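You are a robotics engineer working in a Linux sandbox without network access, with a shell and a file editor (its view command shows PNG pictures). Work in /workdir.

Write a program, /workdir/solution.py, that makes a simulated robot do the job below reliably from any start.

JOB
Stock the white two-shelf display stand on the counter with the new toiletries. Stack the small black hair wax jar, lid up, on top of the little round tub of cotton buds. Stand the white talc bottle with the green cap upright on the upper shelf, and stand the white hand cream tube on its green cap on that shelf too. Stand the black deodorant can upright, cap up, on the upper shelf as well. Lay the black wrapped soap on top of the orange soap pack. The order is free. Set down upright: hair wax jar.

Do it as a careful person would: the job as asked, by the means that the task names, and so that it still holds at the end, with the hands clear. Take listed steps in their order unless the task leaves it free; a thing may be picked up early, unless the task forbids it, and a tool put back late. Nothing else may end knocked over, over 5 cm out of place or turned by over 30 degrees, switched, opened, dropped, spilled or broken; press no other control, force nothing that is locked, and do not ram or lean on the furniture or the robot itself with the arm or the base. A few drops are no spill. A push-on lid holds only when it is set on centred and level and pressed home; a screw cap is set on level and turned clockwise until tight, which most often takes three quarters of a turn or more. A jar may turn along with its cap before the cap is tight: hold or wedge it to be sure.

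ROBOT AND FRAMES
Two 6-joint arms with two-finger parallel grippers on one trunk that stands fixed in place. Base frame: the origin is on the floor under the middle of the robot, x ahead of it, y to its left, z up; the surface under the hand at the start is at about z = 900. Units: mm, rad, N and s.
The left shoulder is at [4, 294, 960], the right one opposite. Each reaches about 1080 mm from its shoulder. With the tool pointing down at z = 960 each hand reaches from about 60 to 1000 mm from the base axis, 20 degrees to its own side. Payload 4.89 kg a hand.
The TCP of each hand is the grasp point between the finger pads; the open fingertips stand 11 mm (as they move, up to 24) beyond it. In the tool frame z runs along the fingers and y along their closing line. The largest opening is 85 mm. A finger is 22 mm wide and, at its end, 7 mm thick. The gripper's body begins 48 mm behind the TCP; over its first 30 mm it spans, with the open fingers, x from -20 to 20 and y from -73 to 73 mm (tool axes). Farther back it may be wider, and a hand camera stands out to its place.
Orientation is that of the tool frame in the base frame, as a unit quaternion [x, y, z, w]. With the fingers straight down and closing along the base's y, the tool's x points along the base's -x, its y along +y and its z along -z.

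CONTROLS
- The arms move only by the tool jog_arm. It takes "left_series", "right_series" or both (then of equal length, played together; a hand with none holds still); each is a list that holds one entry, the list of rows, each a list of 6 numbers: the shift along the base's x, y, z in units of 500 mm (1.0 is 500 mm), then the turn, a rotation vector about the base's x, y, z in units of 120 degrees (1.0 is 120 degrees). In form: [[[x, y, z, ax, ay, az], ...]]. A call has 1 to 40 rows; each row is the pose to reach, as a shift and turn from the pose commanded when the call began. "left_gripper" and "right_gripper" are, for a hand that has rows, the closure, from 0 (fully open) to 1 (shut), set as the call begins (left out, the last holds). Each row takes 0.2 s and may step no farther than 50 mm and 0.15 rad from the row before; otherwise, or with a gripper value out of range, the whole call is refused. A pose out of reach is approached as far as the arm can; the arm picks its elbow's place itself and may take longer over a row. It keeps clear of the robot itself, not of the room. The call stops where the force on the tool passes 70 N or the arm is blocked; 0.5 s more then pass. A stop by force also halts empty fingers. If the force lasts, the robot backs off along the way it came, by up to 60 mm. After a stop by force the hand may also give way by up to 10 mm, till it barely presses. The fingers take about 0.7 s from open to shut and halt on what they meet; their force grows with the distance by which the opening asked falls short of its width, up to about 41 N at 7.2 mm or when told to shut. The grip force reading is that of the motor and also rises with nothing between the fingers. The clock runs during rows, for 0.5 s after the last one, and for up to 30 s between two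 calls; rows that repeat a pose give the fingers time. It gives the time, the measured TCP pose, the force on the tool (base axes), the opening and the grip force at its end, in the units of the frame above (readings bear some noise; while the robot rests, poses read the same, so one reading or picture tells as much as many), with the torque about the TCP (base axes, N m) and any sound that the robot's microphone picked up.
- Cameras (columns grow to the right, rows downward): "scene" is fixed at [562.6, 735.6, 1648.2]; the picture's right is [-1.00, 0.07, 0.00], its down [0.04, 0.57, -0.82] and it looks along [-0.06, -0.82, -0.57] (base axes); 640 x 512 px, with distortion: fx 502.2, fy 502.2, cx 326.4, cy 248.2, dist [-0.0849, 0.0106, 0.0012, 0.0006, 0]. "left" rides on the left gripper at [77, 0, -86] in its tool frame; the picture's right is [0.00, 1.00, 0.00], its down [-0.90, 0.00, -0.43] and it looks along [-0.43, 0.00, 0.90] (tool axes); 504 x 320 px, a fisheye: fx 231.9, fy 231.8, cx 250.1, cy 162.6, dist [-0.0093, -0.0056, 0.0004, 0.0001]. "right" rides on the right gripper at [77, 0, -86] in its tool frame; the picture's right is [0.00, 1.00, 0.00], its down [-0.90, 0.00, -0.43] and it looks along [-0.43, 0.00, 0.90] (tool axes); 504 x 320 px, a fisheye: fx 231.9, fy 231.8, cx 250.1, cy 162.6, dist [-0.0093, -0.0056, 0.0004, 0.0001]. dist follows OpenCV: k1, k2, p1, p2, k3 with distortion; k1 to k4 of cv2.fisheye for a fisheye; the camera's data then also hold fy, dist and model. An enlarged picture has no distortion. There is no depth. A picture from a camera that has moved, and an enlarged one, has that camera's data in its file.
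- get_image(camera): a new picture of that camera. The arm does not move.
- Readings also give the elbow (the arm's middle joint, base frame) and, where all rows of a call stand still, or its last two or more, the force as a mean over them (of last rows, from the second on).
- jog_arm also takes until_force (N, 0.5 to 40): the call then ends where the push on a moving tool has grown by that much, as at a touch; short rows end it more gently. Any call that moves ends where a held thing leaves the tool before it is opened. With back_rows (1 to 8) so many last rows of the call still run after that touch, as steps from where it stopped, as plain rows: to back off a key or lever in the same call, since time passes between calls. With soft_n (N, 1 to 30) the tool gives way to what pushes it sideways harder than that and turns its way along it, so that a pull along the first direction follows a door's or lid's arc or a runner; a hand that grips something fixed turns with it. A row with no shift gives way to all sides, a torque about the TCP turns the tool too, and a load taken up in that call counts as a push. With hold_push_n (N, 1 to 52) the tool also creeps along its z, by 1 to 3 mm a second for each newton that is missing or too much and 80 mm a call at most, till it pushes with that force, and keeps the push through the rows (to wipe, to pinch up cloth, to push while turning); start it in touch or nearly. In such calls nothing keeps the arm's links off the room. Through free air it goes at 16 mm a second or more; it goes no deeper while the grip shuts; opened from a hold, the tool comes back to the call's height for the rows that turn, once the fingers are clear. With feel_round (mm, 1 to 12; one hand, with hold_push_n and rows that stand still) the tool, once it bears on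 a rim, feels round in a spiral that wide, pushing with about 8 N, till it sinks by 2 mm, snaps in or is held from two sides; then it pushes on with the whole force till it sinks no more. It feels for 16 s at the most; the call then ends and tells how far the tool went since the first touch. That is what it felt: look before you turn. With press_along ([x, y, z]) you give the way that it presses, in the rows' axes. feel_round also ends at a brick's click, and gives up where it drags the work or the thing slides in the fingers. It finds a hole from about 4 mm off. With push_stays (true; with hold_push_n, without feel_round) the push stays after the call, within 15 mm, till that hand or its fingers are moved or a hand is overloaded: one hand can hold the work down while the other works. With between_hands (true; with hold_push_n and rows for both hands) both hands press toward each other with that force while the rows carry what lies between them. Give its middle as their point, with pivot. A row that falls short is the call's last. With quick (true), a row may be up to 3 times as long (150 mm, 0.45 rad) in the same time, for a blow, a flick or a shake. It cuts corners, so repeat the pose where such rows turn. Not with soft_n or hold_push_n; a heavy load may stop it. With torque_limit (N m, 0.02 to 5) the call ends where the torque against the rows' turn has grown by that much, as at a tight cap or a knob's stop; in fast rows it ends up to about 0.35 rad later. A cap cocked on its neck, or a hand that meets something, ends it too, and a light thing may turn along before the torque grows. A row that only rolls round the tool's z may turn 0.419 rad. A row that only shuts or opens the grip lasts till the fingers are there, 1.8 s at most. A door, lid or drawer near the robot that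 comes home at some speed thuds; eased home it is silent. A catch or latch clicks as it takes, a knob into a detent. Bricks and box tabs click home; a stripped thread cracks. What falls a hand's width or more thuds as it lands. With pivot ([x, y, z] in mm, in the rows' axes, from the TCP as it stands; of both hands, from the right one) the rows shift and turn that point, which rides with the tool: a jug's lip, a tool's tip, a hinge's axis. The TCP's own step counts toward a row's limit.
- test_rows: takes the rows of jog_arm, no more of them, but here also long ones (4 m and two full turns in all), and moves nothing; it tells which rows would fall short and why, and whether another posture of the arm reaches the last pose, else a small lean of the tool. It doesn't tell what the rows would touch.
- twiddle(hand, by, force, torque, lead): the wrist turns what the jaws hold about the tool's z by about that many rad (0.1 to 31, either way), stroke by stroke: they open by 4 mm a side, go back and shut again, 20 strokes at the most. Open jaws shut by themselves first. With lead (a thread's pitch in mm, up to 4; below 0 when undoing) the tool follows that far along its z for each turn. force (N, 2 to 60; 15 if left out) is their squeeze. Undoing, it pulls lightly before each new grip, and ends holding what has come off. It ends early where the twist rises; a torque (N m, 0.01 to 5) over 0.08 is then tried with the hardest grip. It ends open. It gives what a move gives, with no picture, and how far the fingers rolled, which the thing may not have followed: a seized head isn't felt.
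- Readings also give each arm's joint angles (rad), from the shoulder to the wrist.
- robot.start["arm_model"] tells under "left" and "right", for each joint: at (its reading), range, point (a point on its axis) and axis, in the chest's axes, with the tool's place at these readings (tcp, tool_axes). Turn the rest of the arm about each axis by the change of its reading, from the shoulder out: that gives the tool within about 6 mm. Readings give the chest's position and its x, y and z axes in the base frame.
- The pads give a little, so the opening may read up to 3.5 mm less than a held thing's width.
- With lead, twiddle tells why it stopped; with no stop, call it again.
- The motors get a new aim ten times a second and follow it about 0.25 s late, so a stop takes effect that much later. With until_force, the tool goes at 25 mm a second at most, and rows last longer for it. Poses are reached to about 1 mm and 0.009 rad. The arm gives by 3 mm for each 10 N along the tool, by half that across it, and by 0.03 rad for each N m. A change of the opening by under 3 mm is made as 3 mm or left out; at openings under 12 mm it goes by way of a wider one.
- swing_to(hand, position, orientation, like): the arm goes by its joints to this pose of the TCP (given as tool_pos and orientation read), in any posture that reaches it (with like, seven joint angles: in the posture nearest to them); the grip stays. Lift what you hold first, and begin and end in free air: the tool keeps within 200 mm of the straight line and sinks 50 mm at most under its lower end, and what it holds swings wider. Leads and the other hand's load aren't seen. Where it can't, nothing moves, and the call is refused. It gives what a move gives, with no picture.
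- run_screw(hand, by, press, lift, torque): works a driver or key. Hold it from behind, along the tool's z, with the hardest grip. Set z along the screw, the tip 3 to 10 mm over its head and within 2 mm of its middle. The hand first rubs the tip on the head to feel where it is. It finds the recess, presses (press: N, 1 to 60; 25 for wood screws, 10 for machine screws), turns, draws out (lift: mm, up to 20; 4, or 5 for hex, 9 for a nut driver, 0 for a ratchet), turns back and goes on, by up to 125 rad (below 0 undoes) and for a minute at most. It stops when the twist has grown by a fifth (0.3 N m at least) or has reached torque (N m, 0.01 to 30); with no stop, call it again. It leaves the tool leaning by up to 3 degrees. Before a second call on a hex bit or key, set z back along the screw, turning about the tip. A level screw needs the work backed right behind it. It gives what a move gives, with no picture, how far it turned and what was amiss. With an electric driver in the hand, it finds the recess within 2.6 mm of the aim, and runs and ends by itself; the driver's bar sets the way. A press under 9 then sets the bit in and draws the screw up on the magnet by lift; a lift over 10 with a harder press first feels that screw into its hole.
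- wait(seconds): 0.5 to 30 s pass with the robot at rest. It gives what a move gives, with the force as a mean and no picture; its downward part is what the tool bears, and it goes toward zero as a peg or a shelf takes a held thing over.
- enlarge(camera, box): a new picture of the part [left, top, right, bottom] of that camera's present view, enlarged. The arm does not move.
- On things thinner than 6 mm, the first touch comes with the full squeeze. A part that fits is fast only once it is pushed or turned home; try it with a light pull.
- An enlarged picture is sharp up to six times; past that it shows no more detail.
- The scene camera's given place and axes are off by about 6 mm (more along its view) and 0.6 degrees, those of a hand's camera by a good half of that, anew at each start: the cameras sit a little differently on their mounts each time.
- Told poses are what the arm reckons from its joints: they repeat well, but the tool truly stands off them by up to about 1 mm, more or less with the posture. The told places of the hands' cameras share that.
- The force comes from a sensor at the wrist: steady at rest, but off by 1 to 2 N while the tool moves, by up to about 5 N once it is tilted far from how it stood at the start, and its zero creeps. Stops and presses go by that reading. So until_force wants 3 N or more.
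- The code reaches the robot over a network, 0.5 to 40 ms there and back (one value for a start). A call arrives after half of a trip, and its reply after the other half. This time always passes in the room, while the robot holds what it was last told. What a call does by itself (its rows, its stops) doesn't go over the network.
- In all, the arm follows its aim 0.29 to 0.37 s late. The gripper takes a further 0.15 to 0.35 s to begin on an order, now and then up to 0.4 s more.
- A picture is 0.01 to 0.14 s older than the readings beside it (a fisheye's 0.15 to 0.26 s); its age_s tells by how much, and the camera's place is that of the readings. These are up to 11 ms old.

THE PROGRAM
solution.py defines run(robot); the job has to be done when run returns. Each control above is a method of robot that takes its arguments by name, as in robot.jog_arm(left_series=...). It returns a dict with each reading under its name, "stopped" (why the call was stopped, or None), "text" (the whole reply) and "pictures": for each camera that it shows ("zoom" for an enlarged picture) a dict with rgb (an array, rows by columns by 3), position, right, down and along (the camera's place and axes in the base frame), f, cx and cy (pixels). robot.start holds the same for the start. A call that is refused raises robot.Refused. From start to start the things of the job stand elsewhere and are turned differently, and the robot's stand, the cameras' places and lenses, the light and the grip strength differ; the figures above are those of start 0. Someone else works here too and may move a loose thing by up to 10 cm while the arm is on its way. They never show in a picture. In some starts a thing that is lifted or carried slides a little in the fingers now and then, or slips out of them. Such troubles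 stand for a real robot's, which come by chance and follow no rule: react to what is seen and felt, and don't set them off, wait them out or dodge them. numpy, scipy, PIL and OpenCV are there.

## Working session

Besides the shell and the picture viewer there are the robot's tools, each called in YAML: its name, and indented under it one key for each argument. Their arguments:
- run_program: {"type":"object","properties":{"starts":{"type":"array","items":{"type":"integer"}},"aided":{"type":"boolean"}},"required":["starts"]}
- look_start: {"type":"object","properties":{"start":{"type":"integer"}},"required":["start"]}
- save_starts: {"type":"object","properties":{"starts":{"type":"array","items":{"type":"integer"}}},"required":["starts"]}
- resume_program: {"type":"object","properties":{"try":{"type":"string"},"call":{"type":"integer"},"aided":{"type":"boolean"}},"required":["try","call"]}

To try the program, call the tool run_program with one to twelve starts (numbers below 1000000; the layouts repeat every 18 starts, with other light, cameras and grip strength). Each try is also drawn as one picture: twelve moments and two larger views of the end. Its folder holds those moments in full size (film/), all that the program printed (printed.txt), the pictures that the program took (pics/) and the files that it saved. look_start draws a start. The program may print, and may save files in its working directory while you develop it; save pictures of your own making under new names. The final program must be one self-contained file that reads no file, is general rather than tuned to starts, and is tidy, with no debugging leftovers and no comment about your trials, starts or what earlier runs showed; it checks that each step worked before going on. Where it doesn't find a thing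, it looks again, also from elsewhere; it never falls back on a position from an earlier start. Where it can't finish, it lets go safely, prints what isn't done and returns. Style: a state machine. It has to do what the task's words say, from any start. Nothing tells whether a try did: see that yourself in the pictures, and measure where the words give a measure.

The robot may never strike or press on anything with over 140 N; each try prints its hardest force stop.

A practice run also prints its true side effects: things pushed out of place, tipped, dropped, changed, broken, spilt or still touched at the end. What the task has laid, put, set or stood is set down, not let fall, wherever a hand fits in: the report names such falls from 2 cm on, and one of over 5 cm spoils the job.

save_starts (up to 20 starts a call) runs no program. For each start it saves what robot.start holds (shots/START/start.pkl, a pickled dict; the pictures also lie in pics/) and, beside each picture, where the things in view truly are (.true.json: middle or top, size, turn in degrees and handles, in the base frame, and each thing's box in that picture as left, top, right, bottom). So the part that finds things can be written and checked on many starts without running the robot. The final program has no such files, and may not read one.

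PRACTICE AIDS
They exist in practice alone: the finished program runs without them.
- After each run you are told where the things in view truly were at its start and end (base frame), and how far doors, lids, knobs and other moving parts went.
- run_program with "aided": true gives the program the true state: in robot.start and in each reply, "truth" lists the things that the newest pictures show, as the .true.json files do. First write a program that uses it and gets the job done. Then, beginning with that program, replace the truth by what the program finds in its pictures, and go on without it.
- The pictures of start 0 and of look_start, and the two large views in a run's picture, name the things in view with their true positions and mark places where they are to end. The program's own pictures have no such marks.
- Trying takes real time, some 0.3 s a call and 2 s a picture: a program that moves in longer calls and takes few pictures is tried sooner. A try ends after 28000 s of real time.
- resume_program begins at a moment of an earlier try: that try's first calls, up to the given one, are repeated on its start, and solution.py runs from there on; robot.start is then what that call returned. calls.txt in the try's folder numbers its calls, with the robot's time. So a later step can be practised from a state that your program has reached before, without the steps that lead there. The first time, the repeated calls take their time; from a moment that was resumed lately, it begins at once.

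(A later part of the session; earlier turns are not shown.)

View /tmp/m0.png

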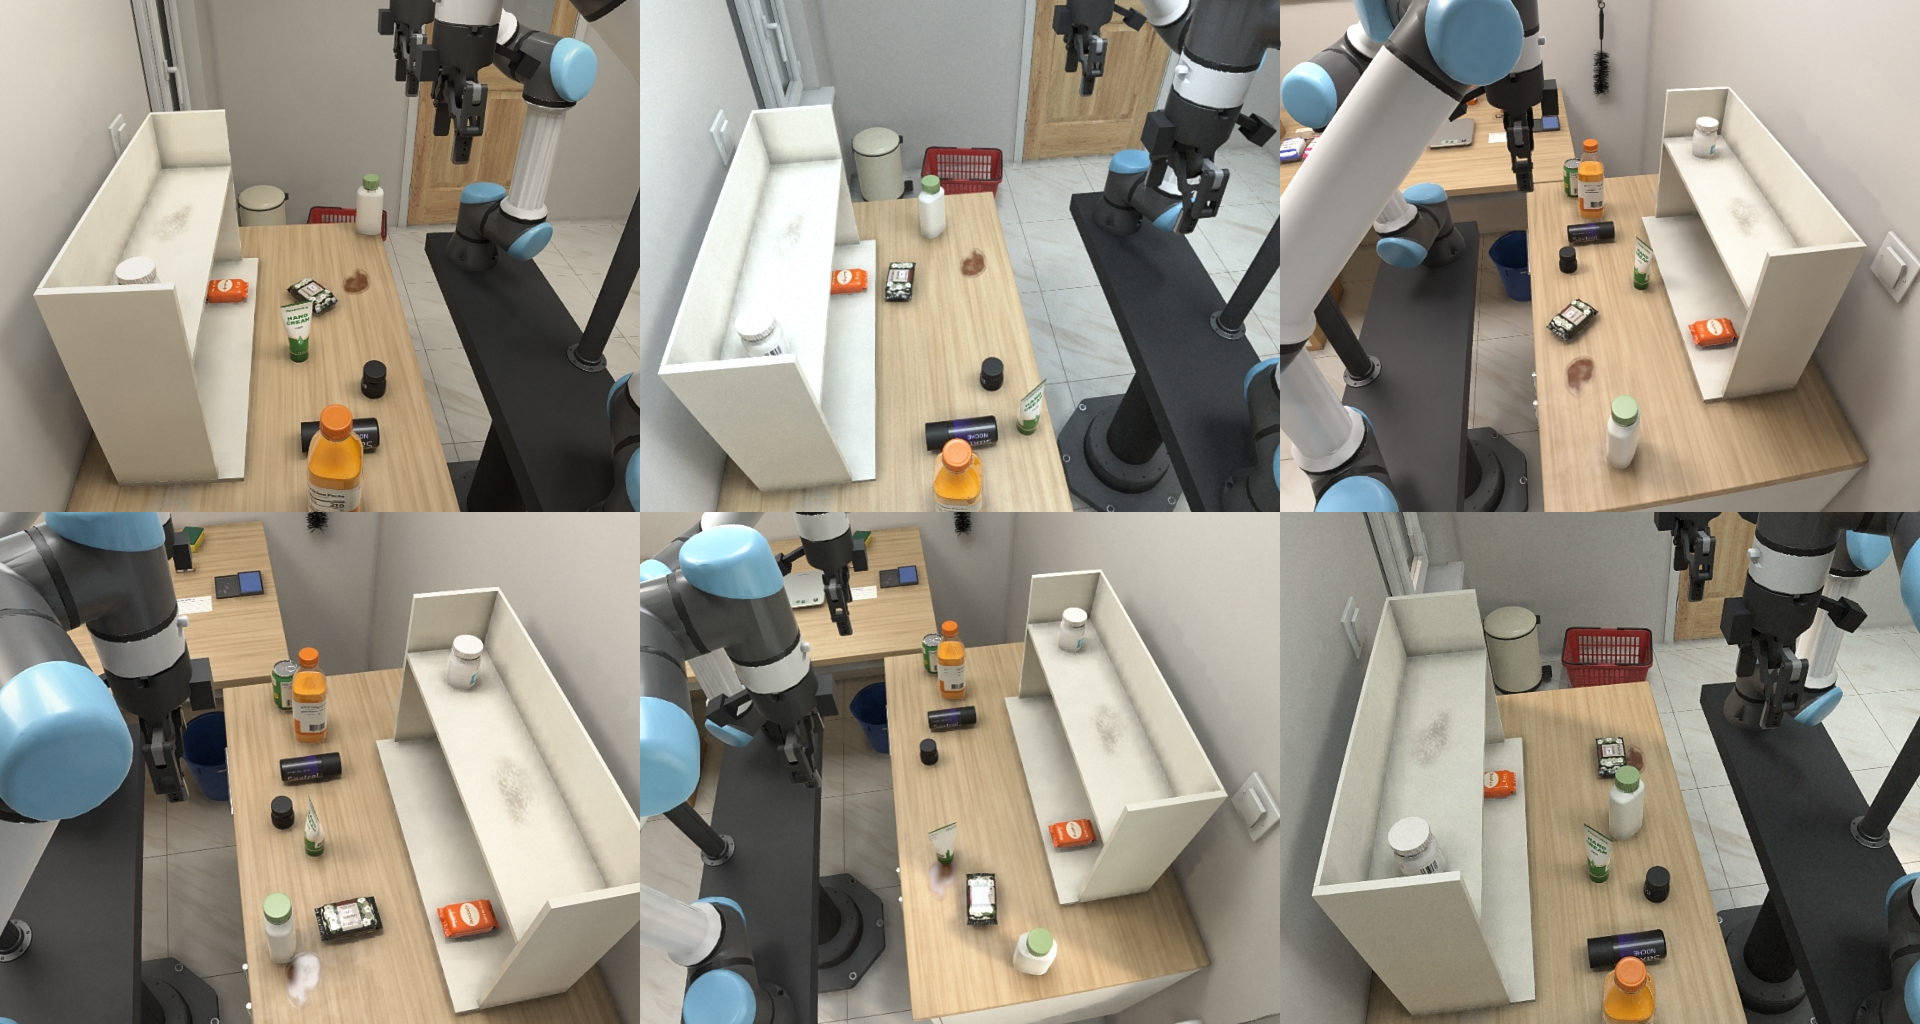

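View /tmp/m1.png

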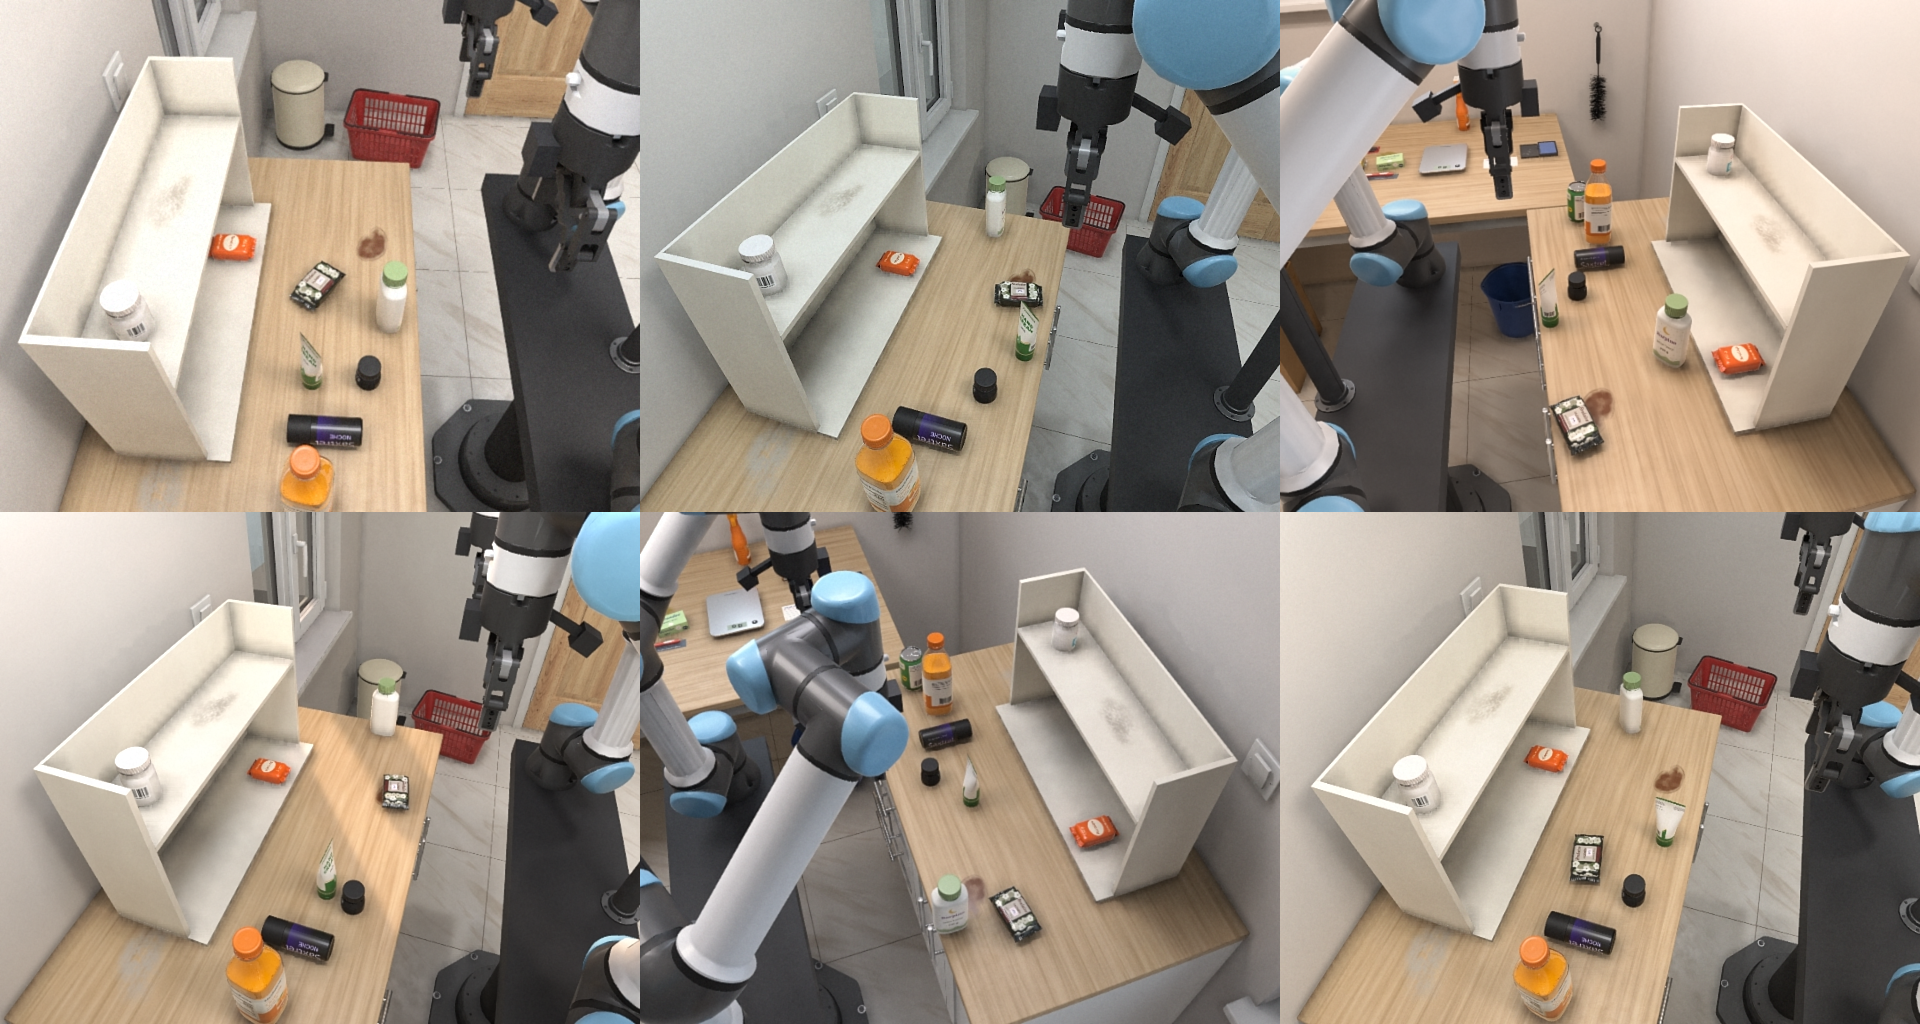

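View /tmp/m2.png

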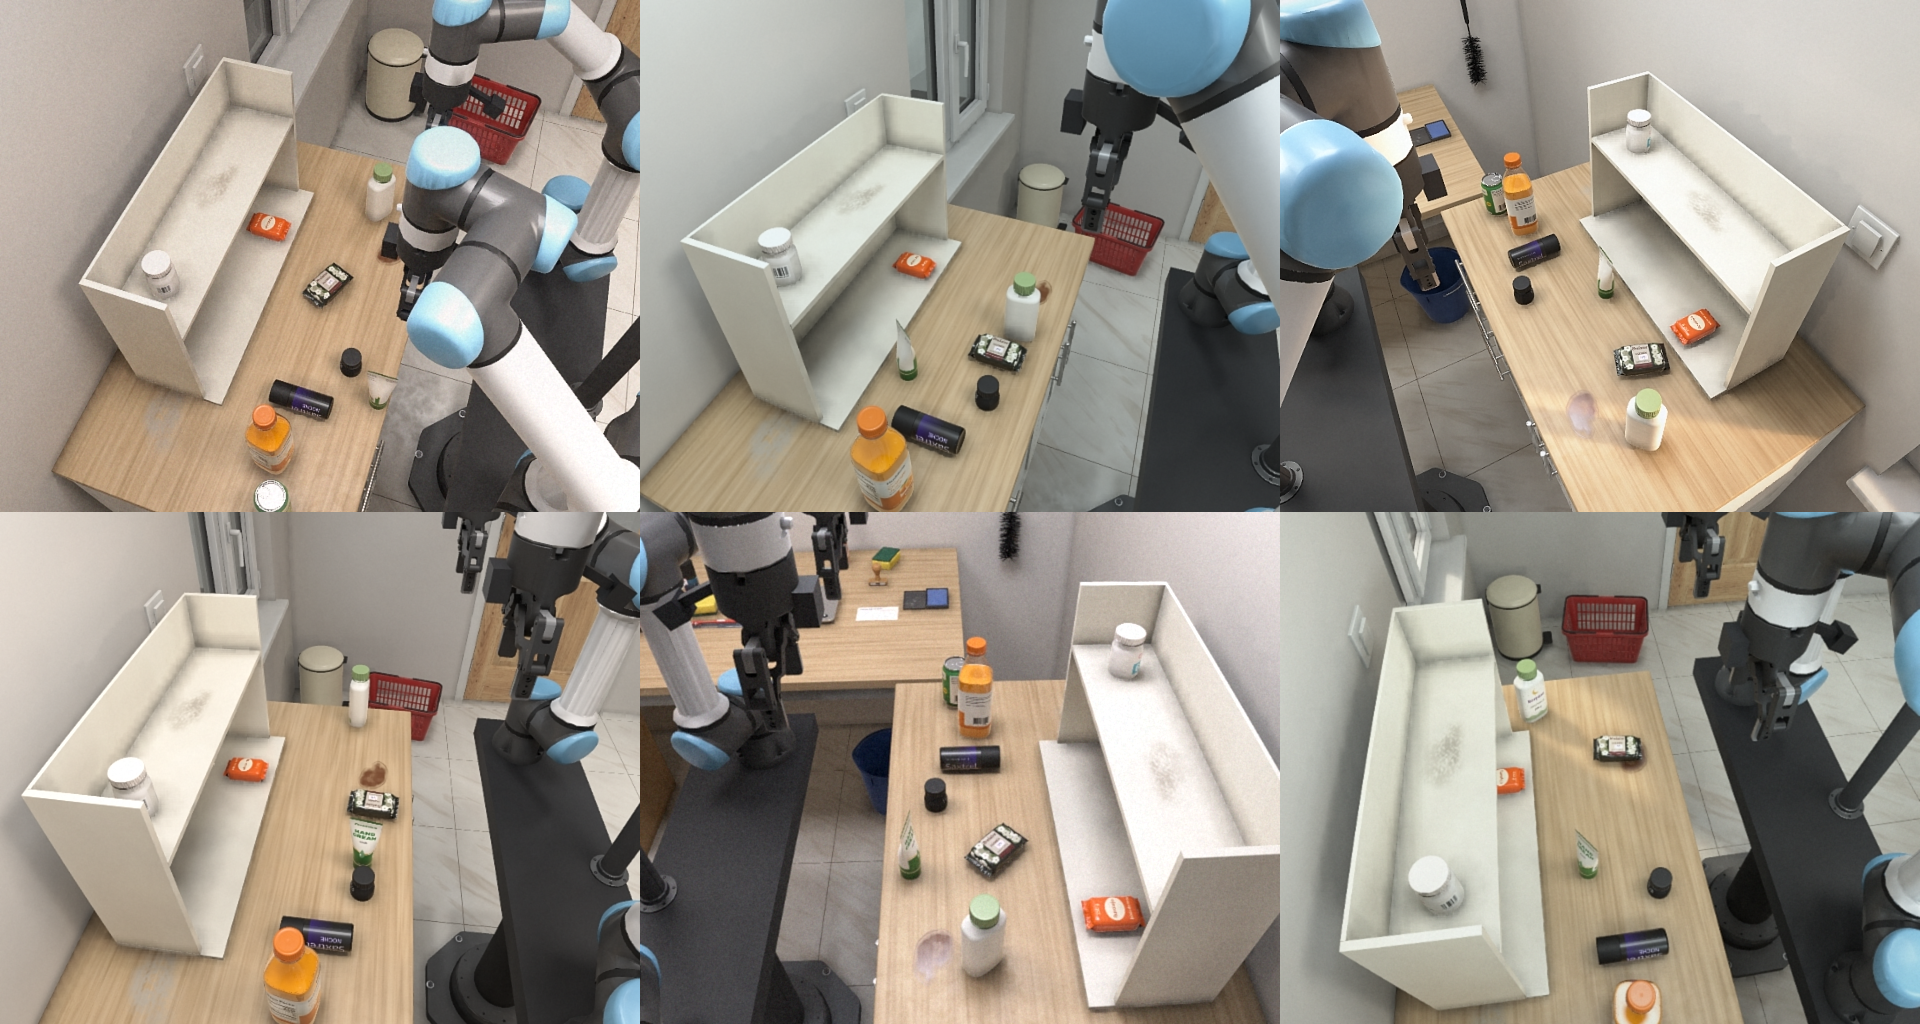

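```bash
mkdir -p /workdir/dev; cd /workdir; cat > dev/mv.py <<'E'
import numpy as np, pickle
from scipy.spatial.transform import Rotation as Rot
def tool_R(az,tilt,roll=0):
    R0=np.diag([-1.,1,-1])
    return Rot.from_euler('z',az,degrees=True).as_matrix()@Rot.from_euler('y',-tilt,degrees=True).as_matrix()@R0@Rot.from_euler('z',roll,degrees=True).as_matrix()
class M:
    def __init__(s,robot): s.r=robot; s.last=robot.start; s.n=0
    def pose(s,h): return np.array(s.last[h+'_tool_pos']),Rot.from_quat(s.last[h+'_orientation']).as_matrix()
    def go(s,h,p,R,grip=None,step=40,**kw):
        p0,R0=s.pose(h); d=np.array(p,float)-p0; rv=Rot.from_matrix(R@R0.T).as_rotvec()
        n=int(max(1,np.ceil(np.linalg.norm(d)/step),np.ceil(np.linalg.norm(rv)/.13)))
        rows=[list(np.r_[d*k/n/500,rv*k/n/np.radians(120)]) for k in range(1,n+1)]
        a={h+'_series':[rows]}
        if grip is not None:a[h+'_gripper']=grip
        s.last=s.r.jog_arm(**a,**kw); return s.last
E
cat > solution.py <<'E'
import sys; sys.path.insert(0,'/workdir/dev')
from mv import *
def run(robot):
    m=M(robot)
    print([a for a in dir(robot) if not a.startswith('_')])
    r=robot.enlarge(camera='scene',box=[400,0,640,240]); print(r['text'],r.keys(),{k:(v if k!='rgb' else v.shape) for k,v in r['pictures']['zoom'].items()})
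    r=robot.enlarge(camera='scene',box=[0,60,320,460])
    r=m.go('right',[350,-450,1350],tool_R(0,0)); print(r['text'],r['pictures'].keys())
    r=m.go('left',[480,150,1200],tool_R(0,-15)); print(r['text'])
    r=robot.get_image(camera='left'); print(r['text'])
    r=robot.enlarge(camera='left',box=[126,20,378,200]); print(r['text'],{k:(v if k!='rgb' else v.shape) for k,v in r['pictures']['zoom'].items()})
    r=robot.enlarge(camera='left',box=[0,0,504,320]); print(r['text'],{k:(v if k!='rgb' else v.shape) for k,v in r['pictures']['zoom'].items()})
    r=robot.enlarge(camera='left',box=[300,100,380,200]); print(r['text'],{k:(v if k!='rgb' else v.shape) for k,v in r['pictures']['zoom'].items()})
    r=m.go('left',[650,250,1350],tool_R(0,45)); print(r['text'])
    r=robot.get_image(camera='left')
    r=robot.get_image(camera='scene')
    print(r.get('truth'))
E
```

```text
(no output)
```

run_program:
  starts: [7]
  aided: true

```text
start 7: the program ran to its end; ended at 7 s after 11 calls; force stops 0; side effects: none; picture: runs/002_start7/film.png
truly, at the start (base frame, mm): hair wax jar middle [438.0, 180.0, 928.0], turned 90.0 degrees; cotton bud tub middle [786.0, 250.0, 1215.0], turned 90.0 degrees; talc bottle middle [541.0, -330.0, 981.0], turned -88.0 degrees; upper display shelf top [786.0, 50.0, 1174.0], turned 0.0 degrees; hand cream tube middle [382.0, 64.0, 970.0], turned 133.0 degrees; deodorant can middle [506.0, 290.0, 924.0], turned 90.0 degrees; wrapped soap middle [426.0, -87.0, 917.0], turned -78.0 degrees; laundry soap pack middle [736.0, -100.0, 929.0], turned 90.0 degrees; lid middle [530.0, 410.0, 1129.0], turned -100.0 degrees; talc cap middle [541.0, -330.0, 1055.0], turned -88.0 degrees
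truly, at the end (base frame, mm): hair wax jar middle [438.0, 180.0, 928.0], turned 90.0 degrees; cotton bud tub middle [786.0, 250.0, 1215.0], turned 90.0 degrees; talc bottle middle [541.0, -330.0, 981.0], turned -88.0 degrees; upper display shelf top [786.0, 50.0, 1174.0], turned 0.0 degrees; hand cream tube middle [382.0, 64.0, 970.0], turned 133.0 degrees; deodorant can middle [506.0, 290.0, 924.0], turned 90.0 degrees; wrapped soap middle [426.0, -87.0, 917.0], turned -78.0 degrees; laundry soap pack middle [736.0, -100.0, 929.0], turned 90.0 degrees; cotton bud lid middle [786.0, 250.0, 1253.0], turned 90.0 degrees; lid middle [530.0, 410.0, 1129.0], turned -100.0 degrees; talc cap middle [541.0, -330.0, 1055.0], turned -88.0 degrees; display stand middle [770.0, 50.0, 1100.0], turned 0.0 degrees; orange juice bottle middle [530.0, 410.0, 1016.0], turned -100.0 degrees; deodorant cap middle [556.0, 290.0, 924.0], turned 90.0 degrees
 1.623, 0.056]
left_elbow: [34.0, 415.1, 1384.0]
right_tool_pos: [349.7, -449.8, 1350.1]
right_orientation: [-0.001, 1.0, 0.0, 0.0]
right_force: [0.1, -0.1, 0.2]
right_ft_torque: [-0.02, 0.03, 0.0]
right_finger_gap: 85.1
right_grasp_force: 0.0
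right_joint angles: [-0.581, -0.372, 0.0, 1.297, 0.925, 1.571, -0.581]
right_elbow: [-65.0, -329.1, 1356.0]
left joints allow a turn about the tool's z of: [2.967, -2.967]
chest position: [-0.1, 0.2, 960.1]
chest axes: [[1.0, 0.0, 0.0001], [0.0, 1.0, 0.0], [-0.0001, 0.0, 1.0]]
[{'name': 'hair wax jar', 'centre': [438.0, 180.0, 928.0], 'size': [47.0, 47.0, 56.0], 'yaw': 90.0, 'tilt': 0, 'foot_top_z': [900.0, 956.0]}, {'name': 'cotton bud tub', 'centre': [786.0, 250.0, 1215.0], 'size': [55.0, 55.0, 82.0], 'yaw': 90.0, 'tilt': 0, 'foot_top_z': [1174.0, 1256.0]}, {'name': 'talc bottle', 'centre': [541.0, -330.0, 981.0], 'size': [70.0, 47.0, 163.0], 'yaw': -88.0, 'tilt': 0, 'foot_top_z': [900.0, 1063.0]}, {'name': 'upper display shelf', 'top': [786.0, 50.0, 1174.0], 'size': [146.0, 560.0], 'yaw': 0.0}, {'name': 'hand cream tube', 'centre': [382.0, 64.0, 970.0], 'size': [62.0, 40.0, 140.0], 'yaw': 133.0, 'tilt': 0, 'foot_top_z': [900.0, 1040.0]}, {'name': 'deodorant can', 'centre': [506.0, 290.0, 924.0], 'size': [49.0, 49.0, 116.0], 'yaw': 90.0, 'tilt': 90, 'foot_top_z': [898.0, 950.0]}, {'name': 'wrapped soap', 'centre': [426.0, -87.0, 917.0], 'size': [64.0, 112.0, 34.0], 'yaw': -78.0, 'tilt': 0, 'foot_top_z': [900.0, 934.0]}, {'name': 'laundry soap pack', 'centre': [736.0, -100.0, 929.0], 'size': [55.0, 100.0, 34.0], 'yaw': 90.0, 'tilt': 0, 'foot_top_z': [912.0, 946.0]}, {'name': 'cotton bud lid', 'centre': [786.0, 250.0, 1253.0], 'size': [52.0, 51.0, 12.0], 'yaw': 90.0, 'tilt': 0, 'foot_top_z': [1247.0, 1259.0]}, {'name': 'lid', 'centre': [530.0, 410.0, 1129.0], 'size': [41.0, 41.0, 15.0], 'yaw': -100.0, 'tilt': 0, 'foot_top_z': [1121.0, 1136.0]}, {'name': 'talc cap', 'centre': [541.0, -330.0, 1055.0], 'size': [44.0, 44.0, 22.0], 'yaw': -88.0, 'tilt': 0, 'foot_top_z': [1044.0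, 1066.0]}, {'name': 'display stand', 'centre': [770.0, 50.0, 1100.0], 'size': [200.0, 600.0, 400.0], 'yaw': 0.0, 'tilt': 0, 'foot_top_z': [900.0, 1300.0]}, {'name': 'orange juice bottle', 'centre': [530.0, 410.0, 1016.0], 'size': [74.0, 74.0, 233.0], 'yaw': -100.0, 'tilt': 0, 'foot_top_z': [900.0, 1133.0]}, {'name': 'deodorant cap', 'centre': [556.0, 290.0, 924.0], 'size': [49.0, 49.0, 40.0], 'yaw': 90.0, 'tilt': 90, 'foot_top_z': [898.0, 950.0]}]
```

```bash
cd /workdir/runs/002_start7; ls . pics; cat calls.txt | cut -c1-200; cut -c1-700 printed.txt | head -90
```

```text
.:
calls.txt
film
film.png
pics
printed.txt
solution.py

pics:
000_left.json
000_left.png
000_right.json
000_right.png
000_scene.json
000_scene.png
001_zoom.json
001_zoom.png
002_zoom.json
002_zoom.png
005_left.json
005_left.png
006_zoom.json
006_zoom.png
007_zoom.json
007_zoom.png
008_zoom.json
008_zoom.png
011_left.json
011_left.png
012_scene.json
012_scene.png
1 0.0 s enlarge
2 0.0 s enlarge
3 2.2 s jog_arm
4 4.2 s jog_arm
5 4.2 s get_image
6 4.2 s enlarge
7 4.2 s enlarge
8 4.3 s enlarge
9 6.7 s jog_arm
10 6.7 s get_image
11 6.7 s get_image
['Refused', 'start']
1.98 times; it has an f, cx and cy of its own dict_keys(['stopped', 'text', '1.98 times; it has an f, cx and cy of its own', 'truth', 'pictures']) {'position': array([ 327.4,  665. , 1700.7]), 'right': array([-0.9594, -0.2821,  0.    ]), 'down': array([-0.1839,  0.6255, -0.7583]), 'along': array([ 0.2139, -0.7275, -0.6519]), 'f': 901.0, 'cx': -68.3, 'cy': 528.2, 'age_s': 0.104, 'rgb': (512, 640, 3)}
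time: 2.2
left_tool_pos: [330.9, 202.7, 1398.9]
left_orientation: [-0.001, 1.0, 0.0, 0.0]
left_force: [-0.6, 0.0, -0.2]
left_ft_torque: [-0.01, -0.11, 0.01]
left_finger_gap: 85.1
left_grasp_force: 0.1
left_joint angles: [0.279, -0.168, 0.0, 1.007, 0.84, 1.571, 0.281]
left_elbow: [-10.0, 433.2, 1378.8]
right_tool_pos: [349.5, -449.6, 1350.2]
right_orientation: [-0.001, 1.0, 0.002, 0.001]
right_force: [0.2, 0.4, 0.1]
right_ft_torque: [-0.07, 0.07, 0.01]
right_finger_gap: 85.1
right_grasp_force: 0.1
right_joint angles: [-0.585, -0.372, 0.0, 1.297, 0.922, 1.567, -0.586]
right_elbow: [-65.0, -329.1, 1356.0]
right joints allow a turn about the tool's z of: [3.491, -2.443]
chest position: [-0.1, 0.3, 960.1]
chest axes: [[1.0, 0.0, 0.0001], [0.0, 1.0, -0.0001], [-0.0001, 0.0001, 1.0]] dict_keys([])
time: 4.2
left_tool_pos: [479.9, 149.6, 1200.5]
left_orientation: [0.0, 0.992, 0.001, -0.13]
left_force: [-0.3, -1.0, 0.3]
left_ft_torque: [0.13, 0.0, -0.01]
left_finger_gap: 85.1
left_grasp_force: 0.1
left_joint angles: [0.265, 0.131, 0.0, 1.239, 1.119, 1.504, 0.258]
left_elbow: [112.1, 399.0, 1380.8]
right_tool_pos: [349.3, -449.7, 1350.3]
right_orientation: [-0.001, 1.0, 0.0, 0.0]
right_force: [0.0, 0.3, 0.2]
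right_ft_torque: [-0.05, 0.01, 0.01]
right_finger_gap: 85.1
right_grasp_force: 0.1
right_joint angles: [-0.581, -0.372, 0.0, 1.297, 0.925, 1.571, -0.581]
right_elbow: [-65.0, -329.1, 1356.0]
left joints allow a turn about the tool's z of: [3.316, -2.793]
chest position: [-0.3, 0.2, 960.1]
chest axes: [[1.0, -0.0001, 0.0003], [0.0001, 1.0, 0.0], [-0.0003, 0.0, 1.0]]
taken
1.51 times; it has an f, cx and cy of its own {'position': array([ 428.2,  148.9, 1303.2]), 'right': array([4.e-04, 1.e+00, 2.e-04]), 'down': array([ 9.830e-01, -4.000e-04,  1.837e-01]), 'along': array([ 1.837e-01,  1.000e-04, -9.830e-01]), 'f': 349.6, 'cx': 246.9, 'cy': 363.3, 'age_s': 0.175, 'rgb': (504, 504, 3)}
0.51 times; it has an f, cx and cy of its own {'position': array([ 428.2,  148.9, 1303.1]), 'right': array([4.e-04, 1.e+00, 2.e-04]), 'down': array([ 9.830e-01, -4.000e-04,  1.838e-01]), 'along': array([ 1.838e-01,  1.000e-04, -9.830e-01]), 'f': 117.5, 'cx': 251.8, 'cy': 251.8, 'age_s': 0.185, 'rgb': (504, 504, 3)}
4.38 times; it has an f, cx and cy of its own {'position': array([ 428.3,  148.8, 1303.1]), 'right': array([4.e-04, 1.e+00, 2.e-04]), 'down': array([ 9.830e-01, -4.000e-04,  1.838e-01]), 'along': array([ 1.838e-01,  1.000e-04, -9.830e-01]), 'f': 1015.7, 'cx': -189.0, 'cy': 317.9, 'age_s': 0.162, 'rgb': (504, 504, 3)}
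time: 6.7
left_tool_pos: [650.1, 250.7, 1350.0]
left_orientation: [0.002, 0.925, -0.002, 0.381]
left_force: [-1.4, -0.4, -0.7]
left_ft_torque: [0.08, -0.27, -0.05]
left_finger_gap: 85.1
left_grasp_force: 0.0
left_joint angles: [0.08, -0.059, 0.0, 1.457, 2.178, 1.623, 0.056]
left_elbow: [34.0, 415.1, 1384.0]
right_tool_pos: [349.7, -449.8, 1350.1]
right_orientation: [-0.001, 1.0, 0.0, 0.0]
right_force: [0.1, -0.1, 0.2]
right_ft_torque: [-0.02, 0.03, 0.0]
right_finger_gap: 85.1
right_grasp_force: 0.0
right_joint angles: [-0.581, -0.372, 0.0, 1.297, 0.925, 1.571, -0.581]
right_elbow: [-65.0, -329.1, 1356.0]
left joints allow a turn about the tool's z of: [2.967, -2.967]
chest position: [-0.1, 0.2, 960.1]
chest axes: [[1.0, 0.0, 0.0001], [0.0, 1.0, 0.0], [-0.0001, 0.0, 1.0]]
[{'name': 'hair wax jar', 'centre': [438.0, 180.0, 928.0], 'size': [47.0, 47.0, 56.0], 'yaw': 90.0, 'tilt': 0, 'foot_top_z': [900.0, 956.0]}, {'name': 'cotton bud tub', 'centre': [786.0, 250.0, 1215.0], 'size': [55.0, 55.0, 82.0], 'yaw': 90.0, 'tilt': 0, 'foot_top_z': [1174.0, 1256.0]}, {'name': 'talc bottle', 'centre': [541.0, -330.0, 981.0], 'size': [70.0, 47.0, 163.0], 'yaw': -88.0, 'tilt': 0, 'foot_top_z': [900.0, 1063.0]}, {'name': 'upper display shelf', 'top': [786.0, 50.0, 1174.0], 'size': [146.0, 560.0], 'yaw': 0.0}, {'name': 'hand cream tube', 'centre': [382.0, 64.0, 970.0], 'size': [62.0, 40.0, 140.0], 'yaw': 133.0, 'tilt': 0, 'foot_top_z': [900.0, 1040.0]}, {'name': 'deodorant can
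```

```bash
cd /workdir; cat > dev/mont.py <<'E'
import sys
from PIL import Image
out=sys.argv[1]; cols=int(sys.argv[2]); sc=float(sys.argv[3]); ims=[Image.open(f).convert('RGB') for f in sys.argv[4:]]
ims=[i.resize((int(i.width*sc),int(i.height*sc)),Image.LANCZOS) for i in ims]
w=max(i.width for i in ims);h=max(i.height for i in ims)
M=Image.new('RGB',(w*cols,h*((len(ims)+cols-1)//cols)))
for k,i in enumerate(ims): M.paste(i,((k%cols)*w,(k//cols)*h))
M.save(out)
E
cd runs/002_start7/pics; python3 /workdir/dev/mont.py /tmp/a.png 3 1 001_zoom.png 002_zoom.png 012_scene.png 005_left.png 006_zoom.png 007_zoom.png 008_zoom.png 011_left.png
```

```text
(no output)
```

View /tmp/a.png

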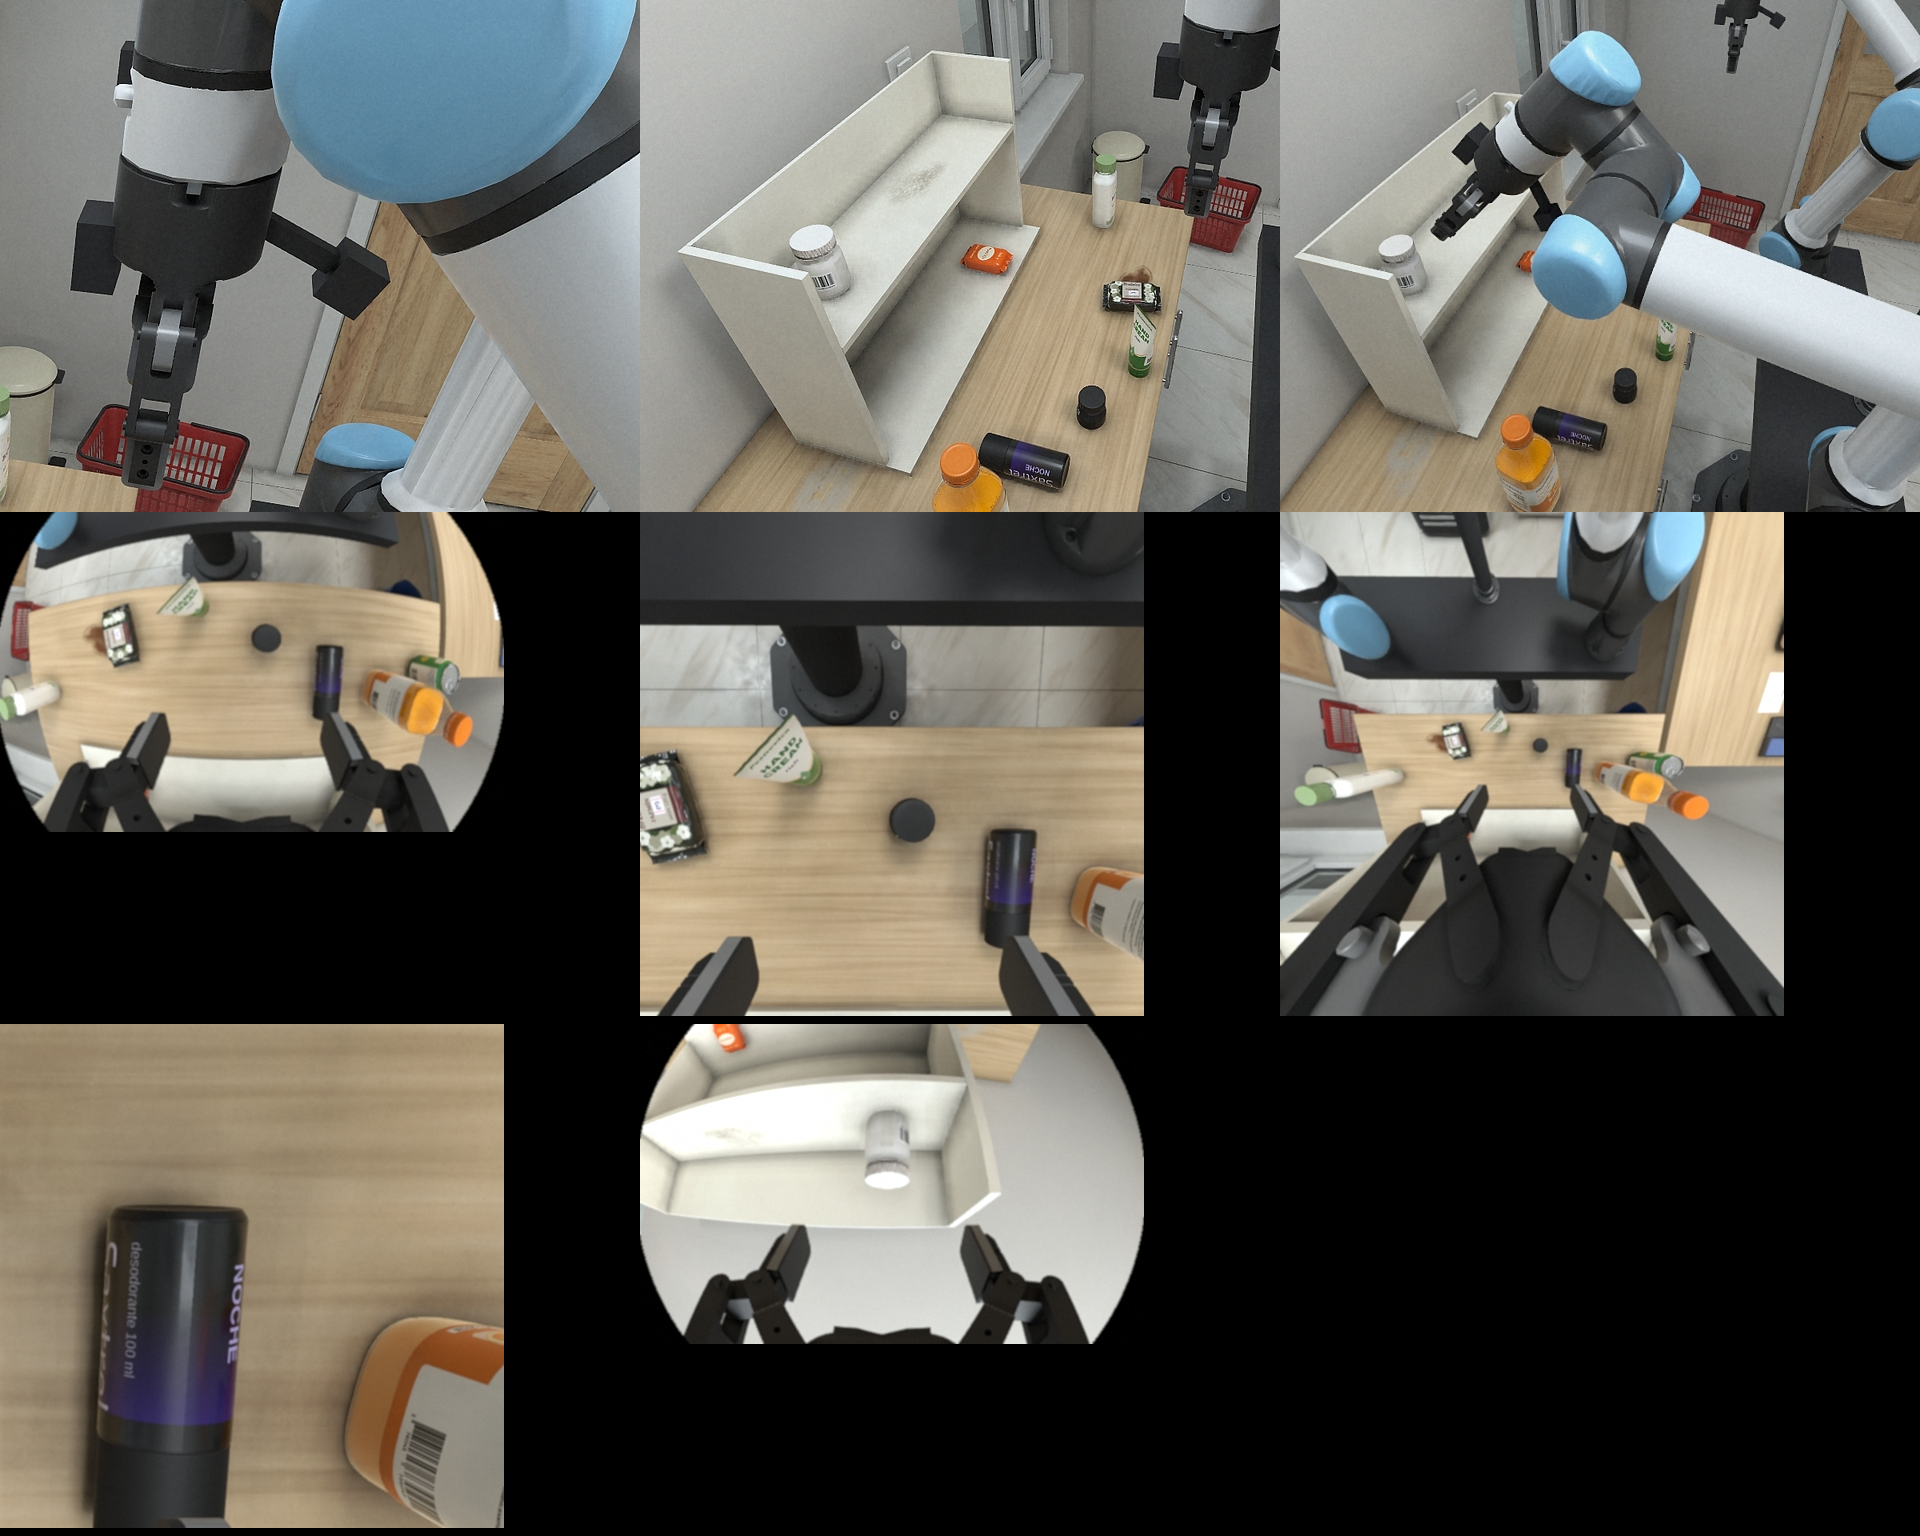

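```bash
cd /workdir
mkdir -p src; cat > src/a_geometry.py <<'E'
"""Stocks the two-shelf display stand: a state machine over model-based vision and grasp planning."""
import itertools
from dataclasses import dataclass, field

import cv2
import numpy as np
from scipy.spatial.transform import Rotation

HANDS = ("left", "right")
COUNTER_Z = 900.0
UP = np.array([0.0, 0.0, 1.0])


# ---------------------------------------------------------------- poses (4 x 4, mm and degrees)

def frame(position=(0, 0, 0), rotation=None):
    pose = np.eye(4)
    pose[:3, 3] = position
    if rotation is not None:
        pose[:3, :3] = rotation
    return pose


def turn(axis, degrees):
    return frame(rotation=Rotation.from_euler(axis, degrees, degrees=True).as_matrix())


def shifted(pose, by):
    moved = np.array(pose)
    moved[..., :3, 3] += by
    return moved


def apply(pose, points):
    """Points (n x 3) taken through one pose or through a stack of poses."""
    return points @ np.swapaxes(pose[..., :3, :3], -1, -2) + pose[..., None, :3, 3]


def tool_pose(position, heading=0.0, tilt=0.0):
    """Fingers raised by `tilt` from straight down towards `heading`, their closing line level."""
    return frame(position) @ turn("z", heading) @ turn("y", 180.0 - tilt)


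def heading_of(vector):
    return float(np.degrees(np.arctan2(vector[1], vector[0])))


def lean_of(pose):
    return float(np.degrees(np.arccos(np.clip(pose[2, 2], -1, 1))))


def difference(start, end):
    """The shift and the rotation vector that lead from one pose to another, in base axes."""
    return end[:3, 3] - start[:3, 3], Rotation.from_matrix(end[:3, :3] @ start[:3, :3].T).as_rotvec()


def interpolate(waypoints, step, angle=0.1):
    """Poses along straight legs through the waypoints, the first one left out."""
    poses = []
    for start, end in zip(waypoints, waypoints[1:]):
        shift, rotvec = difference(start, end)
        count = int(max(1, np.ceil(np.linalg.norm(shift) / step), np.ceil(np.linalg.norm(rotvec) / angle)))
        shares = np.arange(1, count + 1)[:, None] / count
        leg = np.tile(np.eye(4), (count, 1, 1))
        leg[:, :3, :3] = Rotation.from_rotvec(shares * rotvec).as_matrix() @ start[:3, :3]
        leg[:, :3, 3] = start[:3, 3] + shares * shift
        poses.append(leg)
    return np.concatenate(poses)


E
cat > /tmp/ov.py <<'E'
import sys,json,pickle,numpy as np,cv2
sys.path.insert(0,'/workdir/dev')
def proj(c,P):
    R=np.array([c['right'],c['down'],c['along']]); q=(np.array(P,float)-c['position'])@R.T
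    x=q[:,0]/q[:,2];y=q[:,1]/q[:,2]
    if c.get('model')=='radial':
        k=c['dist'];r2=x*x+y*y;s=1+k[0]*r2+k[1]*r2*r2
        x,y=x*s+2*k[2]*x*y+k[3]*(r2+2*x*x),y*s+k[2]*(r2+2*y*y)+2*k[3]*x*y
    return np.c_[x*c['f']+c['cx'],y*c['f']+c['cy']]
def ray(c,uv):
    R=np.array([c['right'],c['down'],c['along']])
    K=np.array([[c['f'],0,c['cx']],[0,c['f'],c['cy']],[0,0,1]])
    p=cv2.undistortPoints(np.array([[uv]],float),K,np.array(c.get('dist',[0]*5),float))[0,0]
    return np.array([p[0],p[1],1])@R
def hit(c,uv,z):
    d=ray(c,uv);return np.round(np.array(c['position'])+d*(z-c['position'][2])/d[2])
if __name__=='__main__':
    L=lambda s:json.load(open(f'/workdir/shots/{s}/pics/000_scene.json'))
    c=L(12)
    print('start12 stand 770,0: counter corners',hit(c,(53,470),900),hit(c,(300,142),900),hit(c,(345,510),900),'soda top',hit(c,(271,495),1022), 'juice',hit(c,(264,418),1136))
    print('stand top',[hit(c,p,1300) for p in [(80,283),(168,309),(225,58),(293,72)]],'base',[hit(c,p,912) for p in [(220,403),(313,192)]])
    c=L(4)
    print('start4 stand 820,0: counter',[hit(c,p,900) for p in [(244,146),(279,505),(570,452)]], 'soda top',hit(c,(294,128),1022))
    for s,p in [(0,(586,357)),(5,(589,318)),(1,(588,323))]: print('pole',hit(L(s),p,797))
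E
python3 /tmp/ov.py
```

```text
start12 stand 770,0: counter corners [932. 553. 900.] [ 767. -446.  900.] [352. 428. 900.] soda top [ 479.  471. 1022.] juice [ 520.  377. 1136.]
stand top [array([ 859.,  314., 1300.]), array([ 698.,  309., 1300.]), array([ 860., -275., 1300.]), array([ 707., -279., 1300.])] base [array([665., 312., 912.]), array([ 670., -282.,  912.])]
start4 stand 820,0: counter [array([393., 512., 900.]), array([ 404., -480.,  900.]), array([ 993., -481.,  900.])] soda top [ 544.  426. 1022.]
pole [-92. -10. 797.]
pole [-86.  -2. 797.]
pole [-84.  15. 797.]
```

```bash
cd /workdir; cat > solution.py <<'E'
import sys; sys.path.insert(0,'/workdir/dev')
from mv import *
def run(robot):
    m=M(robot)
    T={t['name']:t for t in robot.start['truth']}
    out=[]
    def shot(h,name,P,half):
        p,R=m.pose(h); cam=p+R@[77,0,-86]
        Rc=np.array([R@[0,1,0],R@[-.903,0,-.43],R@[-.43,0,.903]])
        q=Rc@(np.array(P)-cam); th=np.arctan2(np.hypot(*q[:2]),q[2]); uv=q[:2]/np.hypot(*q[:2])*th*232+[250,162]
        a=np.arctan(half/np.linalg.norm(q))*232
        r=robot.enlarge(camera=h,box=[int(max(0,uv[0]-a)),int(max(0,uv[1]-a)),int(min(504,uv[0]+a)),int(min(320,uv[1]+a))])
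        out.append((name,r['pictures']['zoom'],r['truth']))
    def view(h,name,P,az,tilt,dist,half):
        R=tool_R(az,tilt); al=R@[-.43,0,.903]; cam=np.array(P)-al*dist; p=cam-R@[77,0,-86]
        p0,R0=m.pose(h)
        m.go(h,[p0[0],p0[1],max(p0[2],1250)],R0); m.go(h,[p[0],p[1],max(p[2],1250)],R); r=m.go(h,p,R); print(name,r['stopped'],np.round(m.pose(h)[0]-p))
        robot.wait(seconds=0.5); shot(h,name,P,half)
    m.go('left',[250,600,1350],tool_R(0,0))
    t=T['talc bottle']; print(t)
    view('right','talc',t['centre'],t['yaw'],60,260,100)
    view('right','talc',t['centre'],t['yaw']+90,60,260,100)
    view('right','talc',t['centre'],t['yaw']+45,-15,300,60)
    t=T['hand cream tube']
    view('right','tube',t['centre'],t['yaw']-90,55,260,90)
    view('right','tube',t['centre'],t['yaw'],55,260,90)
    t=T['wrapped soap']
    view('right','soap',t['centre'],t['yaw'],-20,230,80)
    view('right','soap',t['centre'],t['yaw']+90,35,230,80)
    view('right','soap',t['centre'],t['yaw'],35,230,80)
    t=T['laundry soap pack']
    view('right','pack',t['centre'],0,15,280,80)
    m.go('right',[550,-200,1250],tool_R(0,0))
    m.go('right',[250,-600,1350],tool_R(0,0))
    t=T['hair wax jar']
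    view('left','jar',t['centre'],0,25,230,50)
    t=T['cotton bud tub']
    m.go('left',[450,200,1350],tool_R(0,40))
    view('left','tub',t['centre'],0,45,250,70)
    pickle.dump(out,open('shots.pkl','wb'))
E
```

```text
(no output)
```

run_program:
  starts: [10]
  aided: true

```text
start 10: the program ran to its end; ended at 89 s after 59 calls; force stops 1, the hardest at 94 N; side effects: none; picture: runs/003_start10/film.png
truly, at the start (base frame, mm): hair wax jar middle [538.0, 180.0, 928.0], turned 90.0 degrees; cotton bud tub middle [886.0, 250.0, 1215.0], turned 90.0 degrees; talc bottle middle [466.0, -190.0, 981.0], turned -3.0 degrees; upper display shelf top [886.0, 50.0, 1174.0], turned 0.0 degrees; hand cream tube middle [610.0, 89.0, 970.0], turned 90.0 degrees; deodorant can middle [606.0, 290.0, 924.0], turned 90.0 degrees; wrapped soap middle [596.0, -221.0, 917.0], turned 9.0 degrees; laundry soap pack middle [836.0, -100.0, 929.0], turned 90.0 degrees; talc cap middle [466.0, -190.0, 1055.0], turned -3.0 degrees
truly, at the end (base frame, mm): hair wax jar middle [538.0, 180.0, 928.0], turned 90.0 degrees; cotton bud tub middle [886.0, 250.0, 1215.0], turned 90.0 degrees; talc bottle middle [465.0, -190.0, 981.0], turned -3.0 degrees; upper display shelf top [886.0, 50.0, 1174.0], turned 0.0 degrees; hand cream tube middle [610.0, 89.0, 970.0], turned 90.0 degrees; deodorant can middle [606.0, 290.0, 924.0], turned 90.0 degrees; wrapped soap middle [596.0, -221.0, 917.0], turned 9.0 degrees; laundry soap pack middle [836.0, -100.0, 929.0], turned 90.0 degrees; cotton bud lid middle [886.0, 250.0, 1253.0], turned 90.0 degrees; lid middle [630.0, 410.0, 1129.0], turned -100.0 degrees; display stand middle [870.0, 50.0, 1100.0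], turned 0.0 degrees; orange juice bottle middle [630.0, 410.0, 1016.0], turned -100.0 degrees; deodorant cap middle [656.0, 290.0, 924.0], turned 90.0 degrees; hair wax lid middle [538.0, 180.0, 951.0], turned 90.0 degrees
truly, parts that move: top drawer unit drawer slides from 0 (shut) to 475 (open) mm: 0 at the start, 0 to 0 on the way, 0 at the end; light switch rocker turns from -7 (shut) to 7 (open) degrees: 7 at the start, 7 to 7 on the way, 7 at the end
{'name': 'talc bottle', 'centre': [466.0, -190.0, 981.0], 'size': [70.0, 47.0, 163.0], 'yaw': -3.0, 'tilt': 0, 'foot_top_z': [900.0, 1063.0]}
talc None [0. 1. 0.]
talc None [-85.  96. 224.]
talc None [-0. -0. -0.]
tube None [-0.  0.  0.]
tube None [ 1. -0. -0.]
soap None [1. 1. 1.]
soap None [-0.  0. -0.]
soap stopped in row 7 (right hand): the force on the tool passed its limit at 94 N (the readings are from after the stop); the commanded pose is now the measured one [ 6.  2. 43.]
pack None [ 1. -1.  1.]
jar None [-0.  1.  0.]
tub None [0. 0. 0.]
```

```bash
cd /workdir/runs/003_start10; ls; python3 /workdir/dev/mont.py /tmp/a.png 4 0.9 pics/*zoom.png
```

```text
calls.txt
film
film.png
pics
printed.txt
shots.pkl
solution.py
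```

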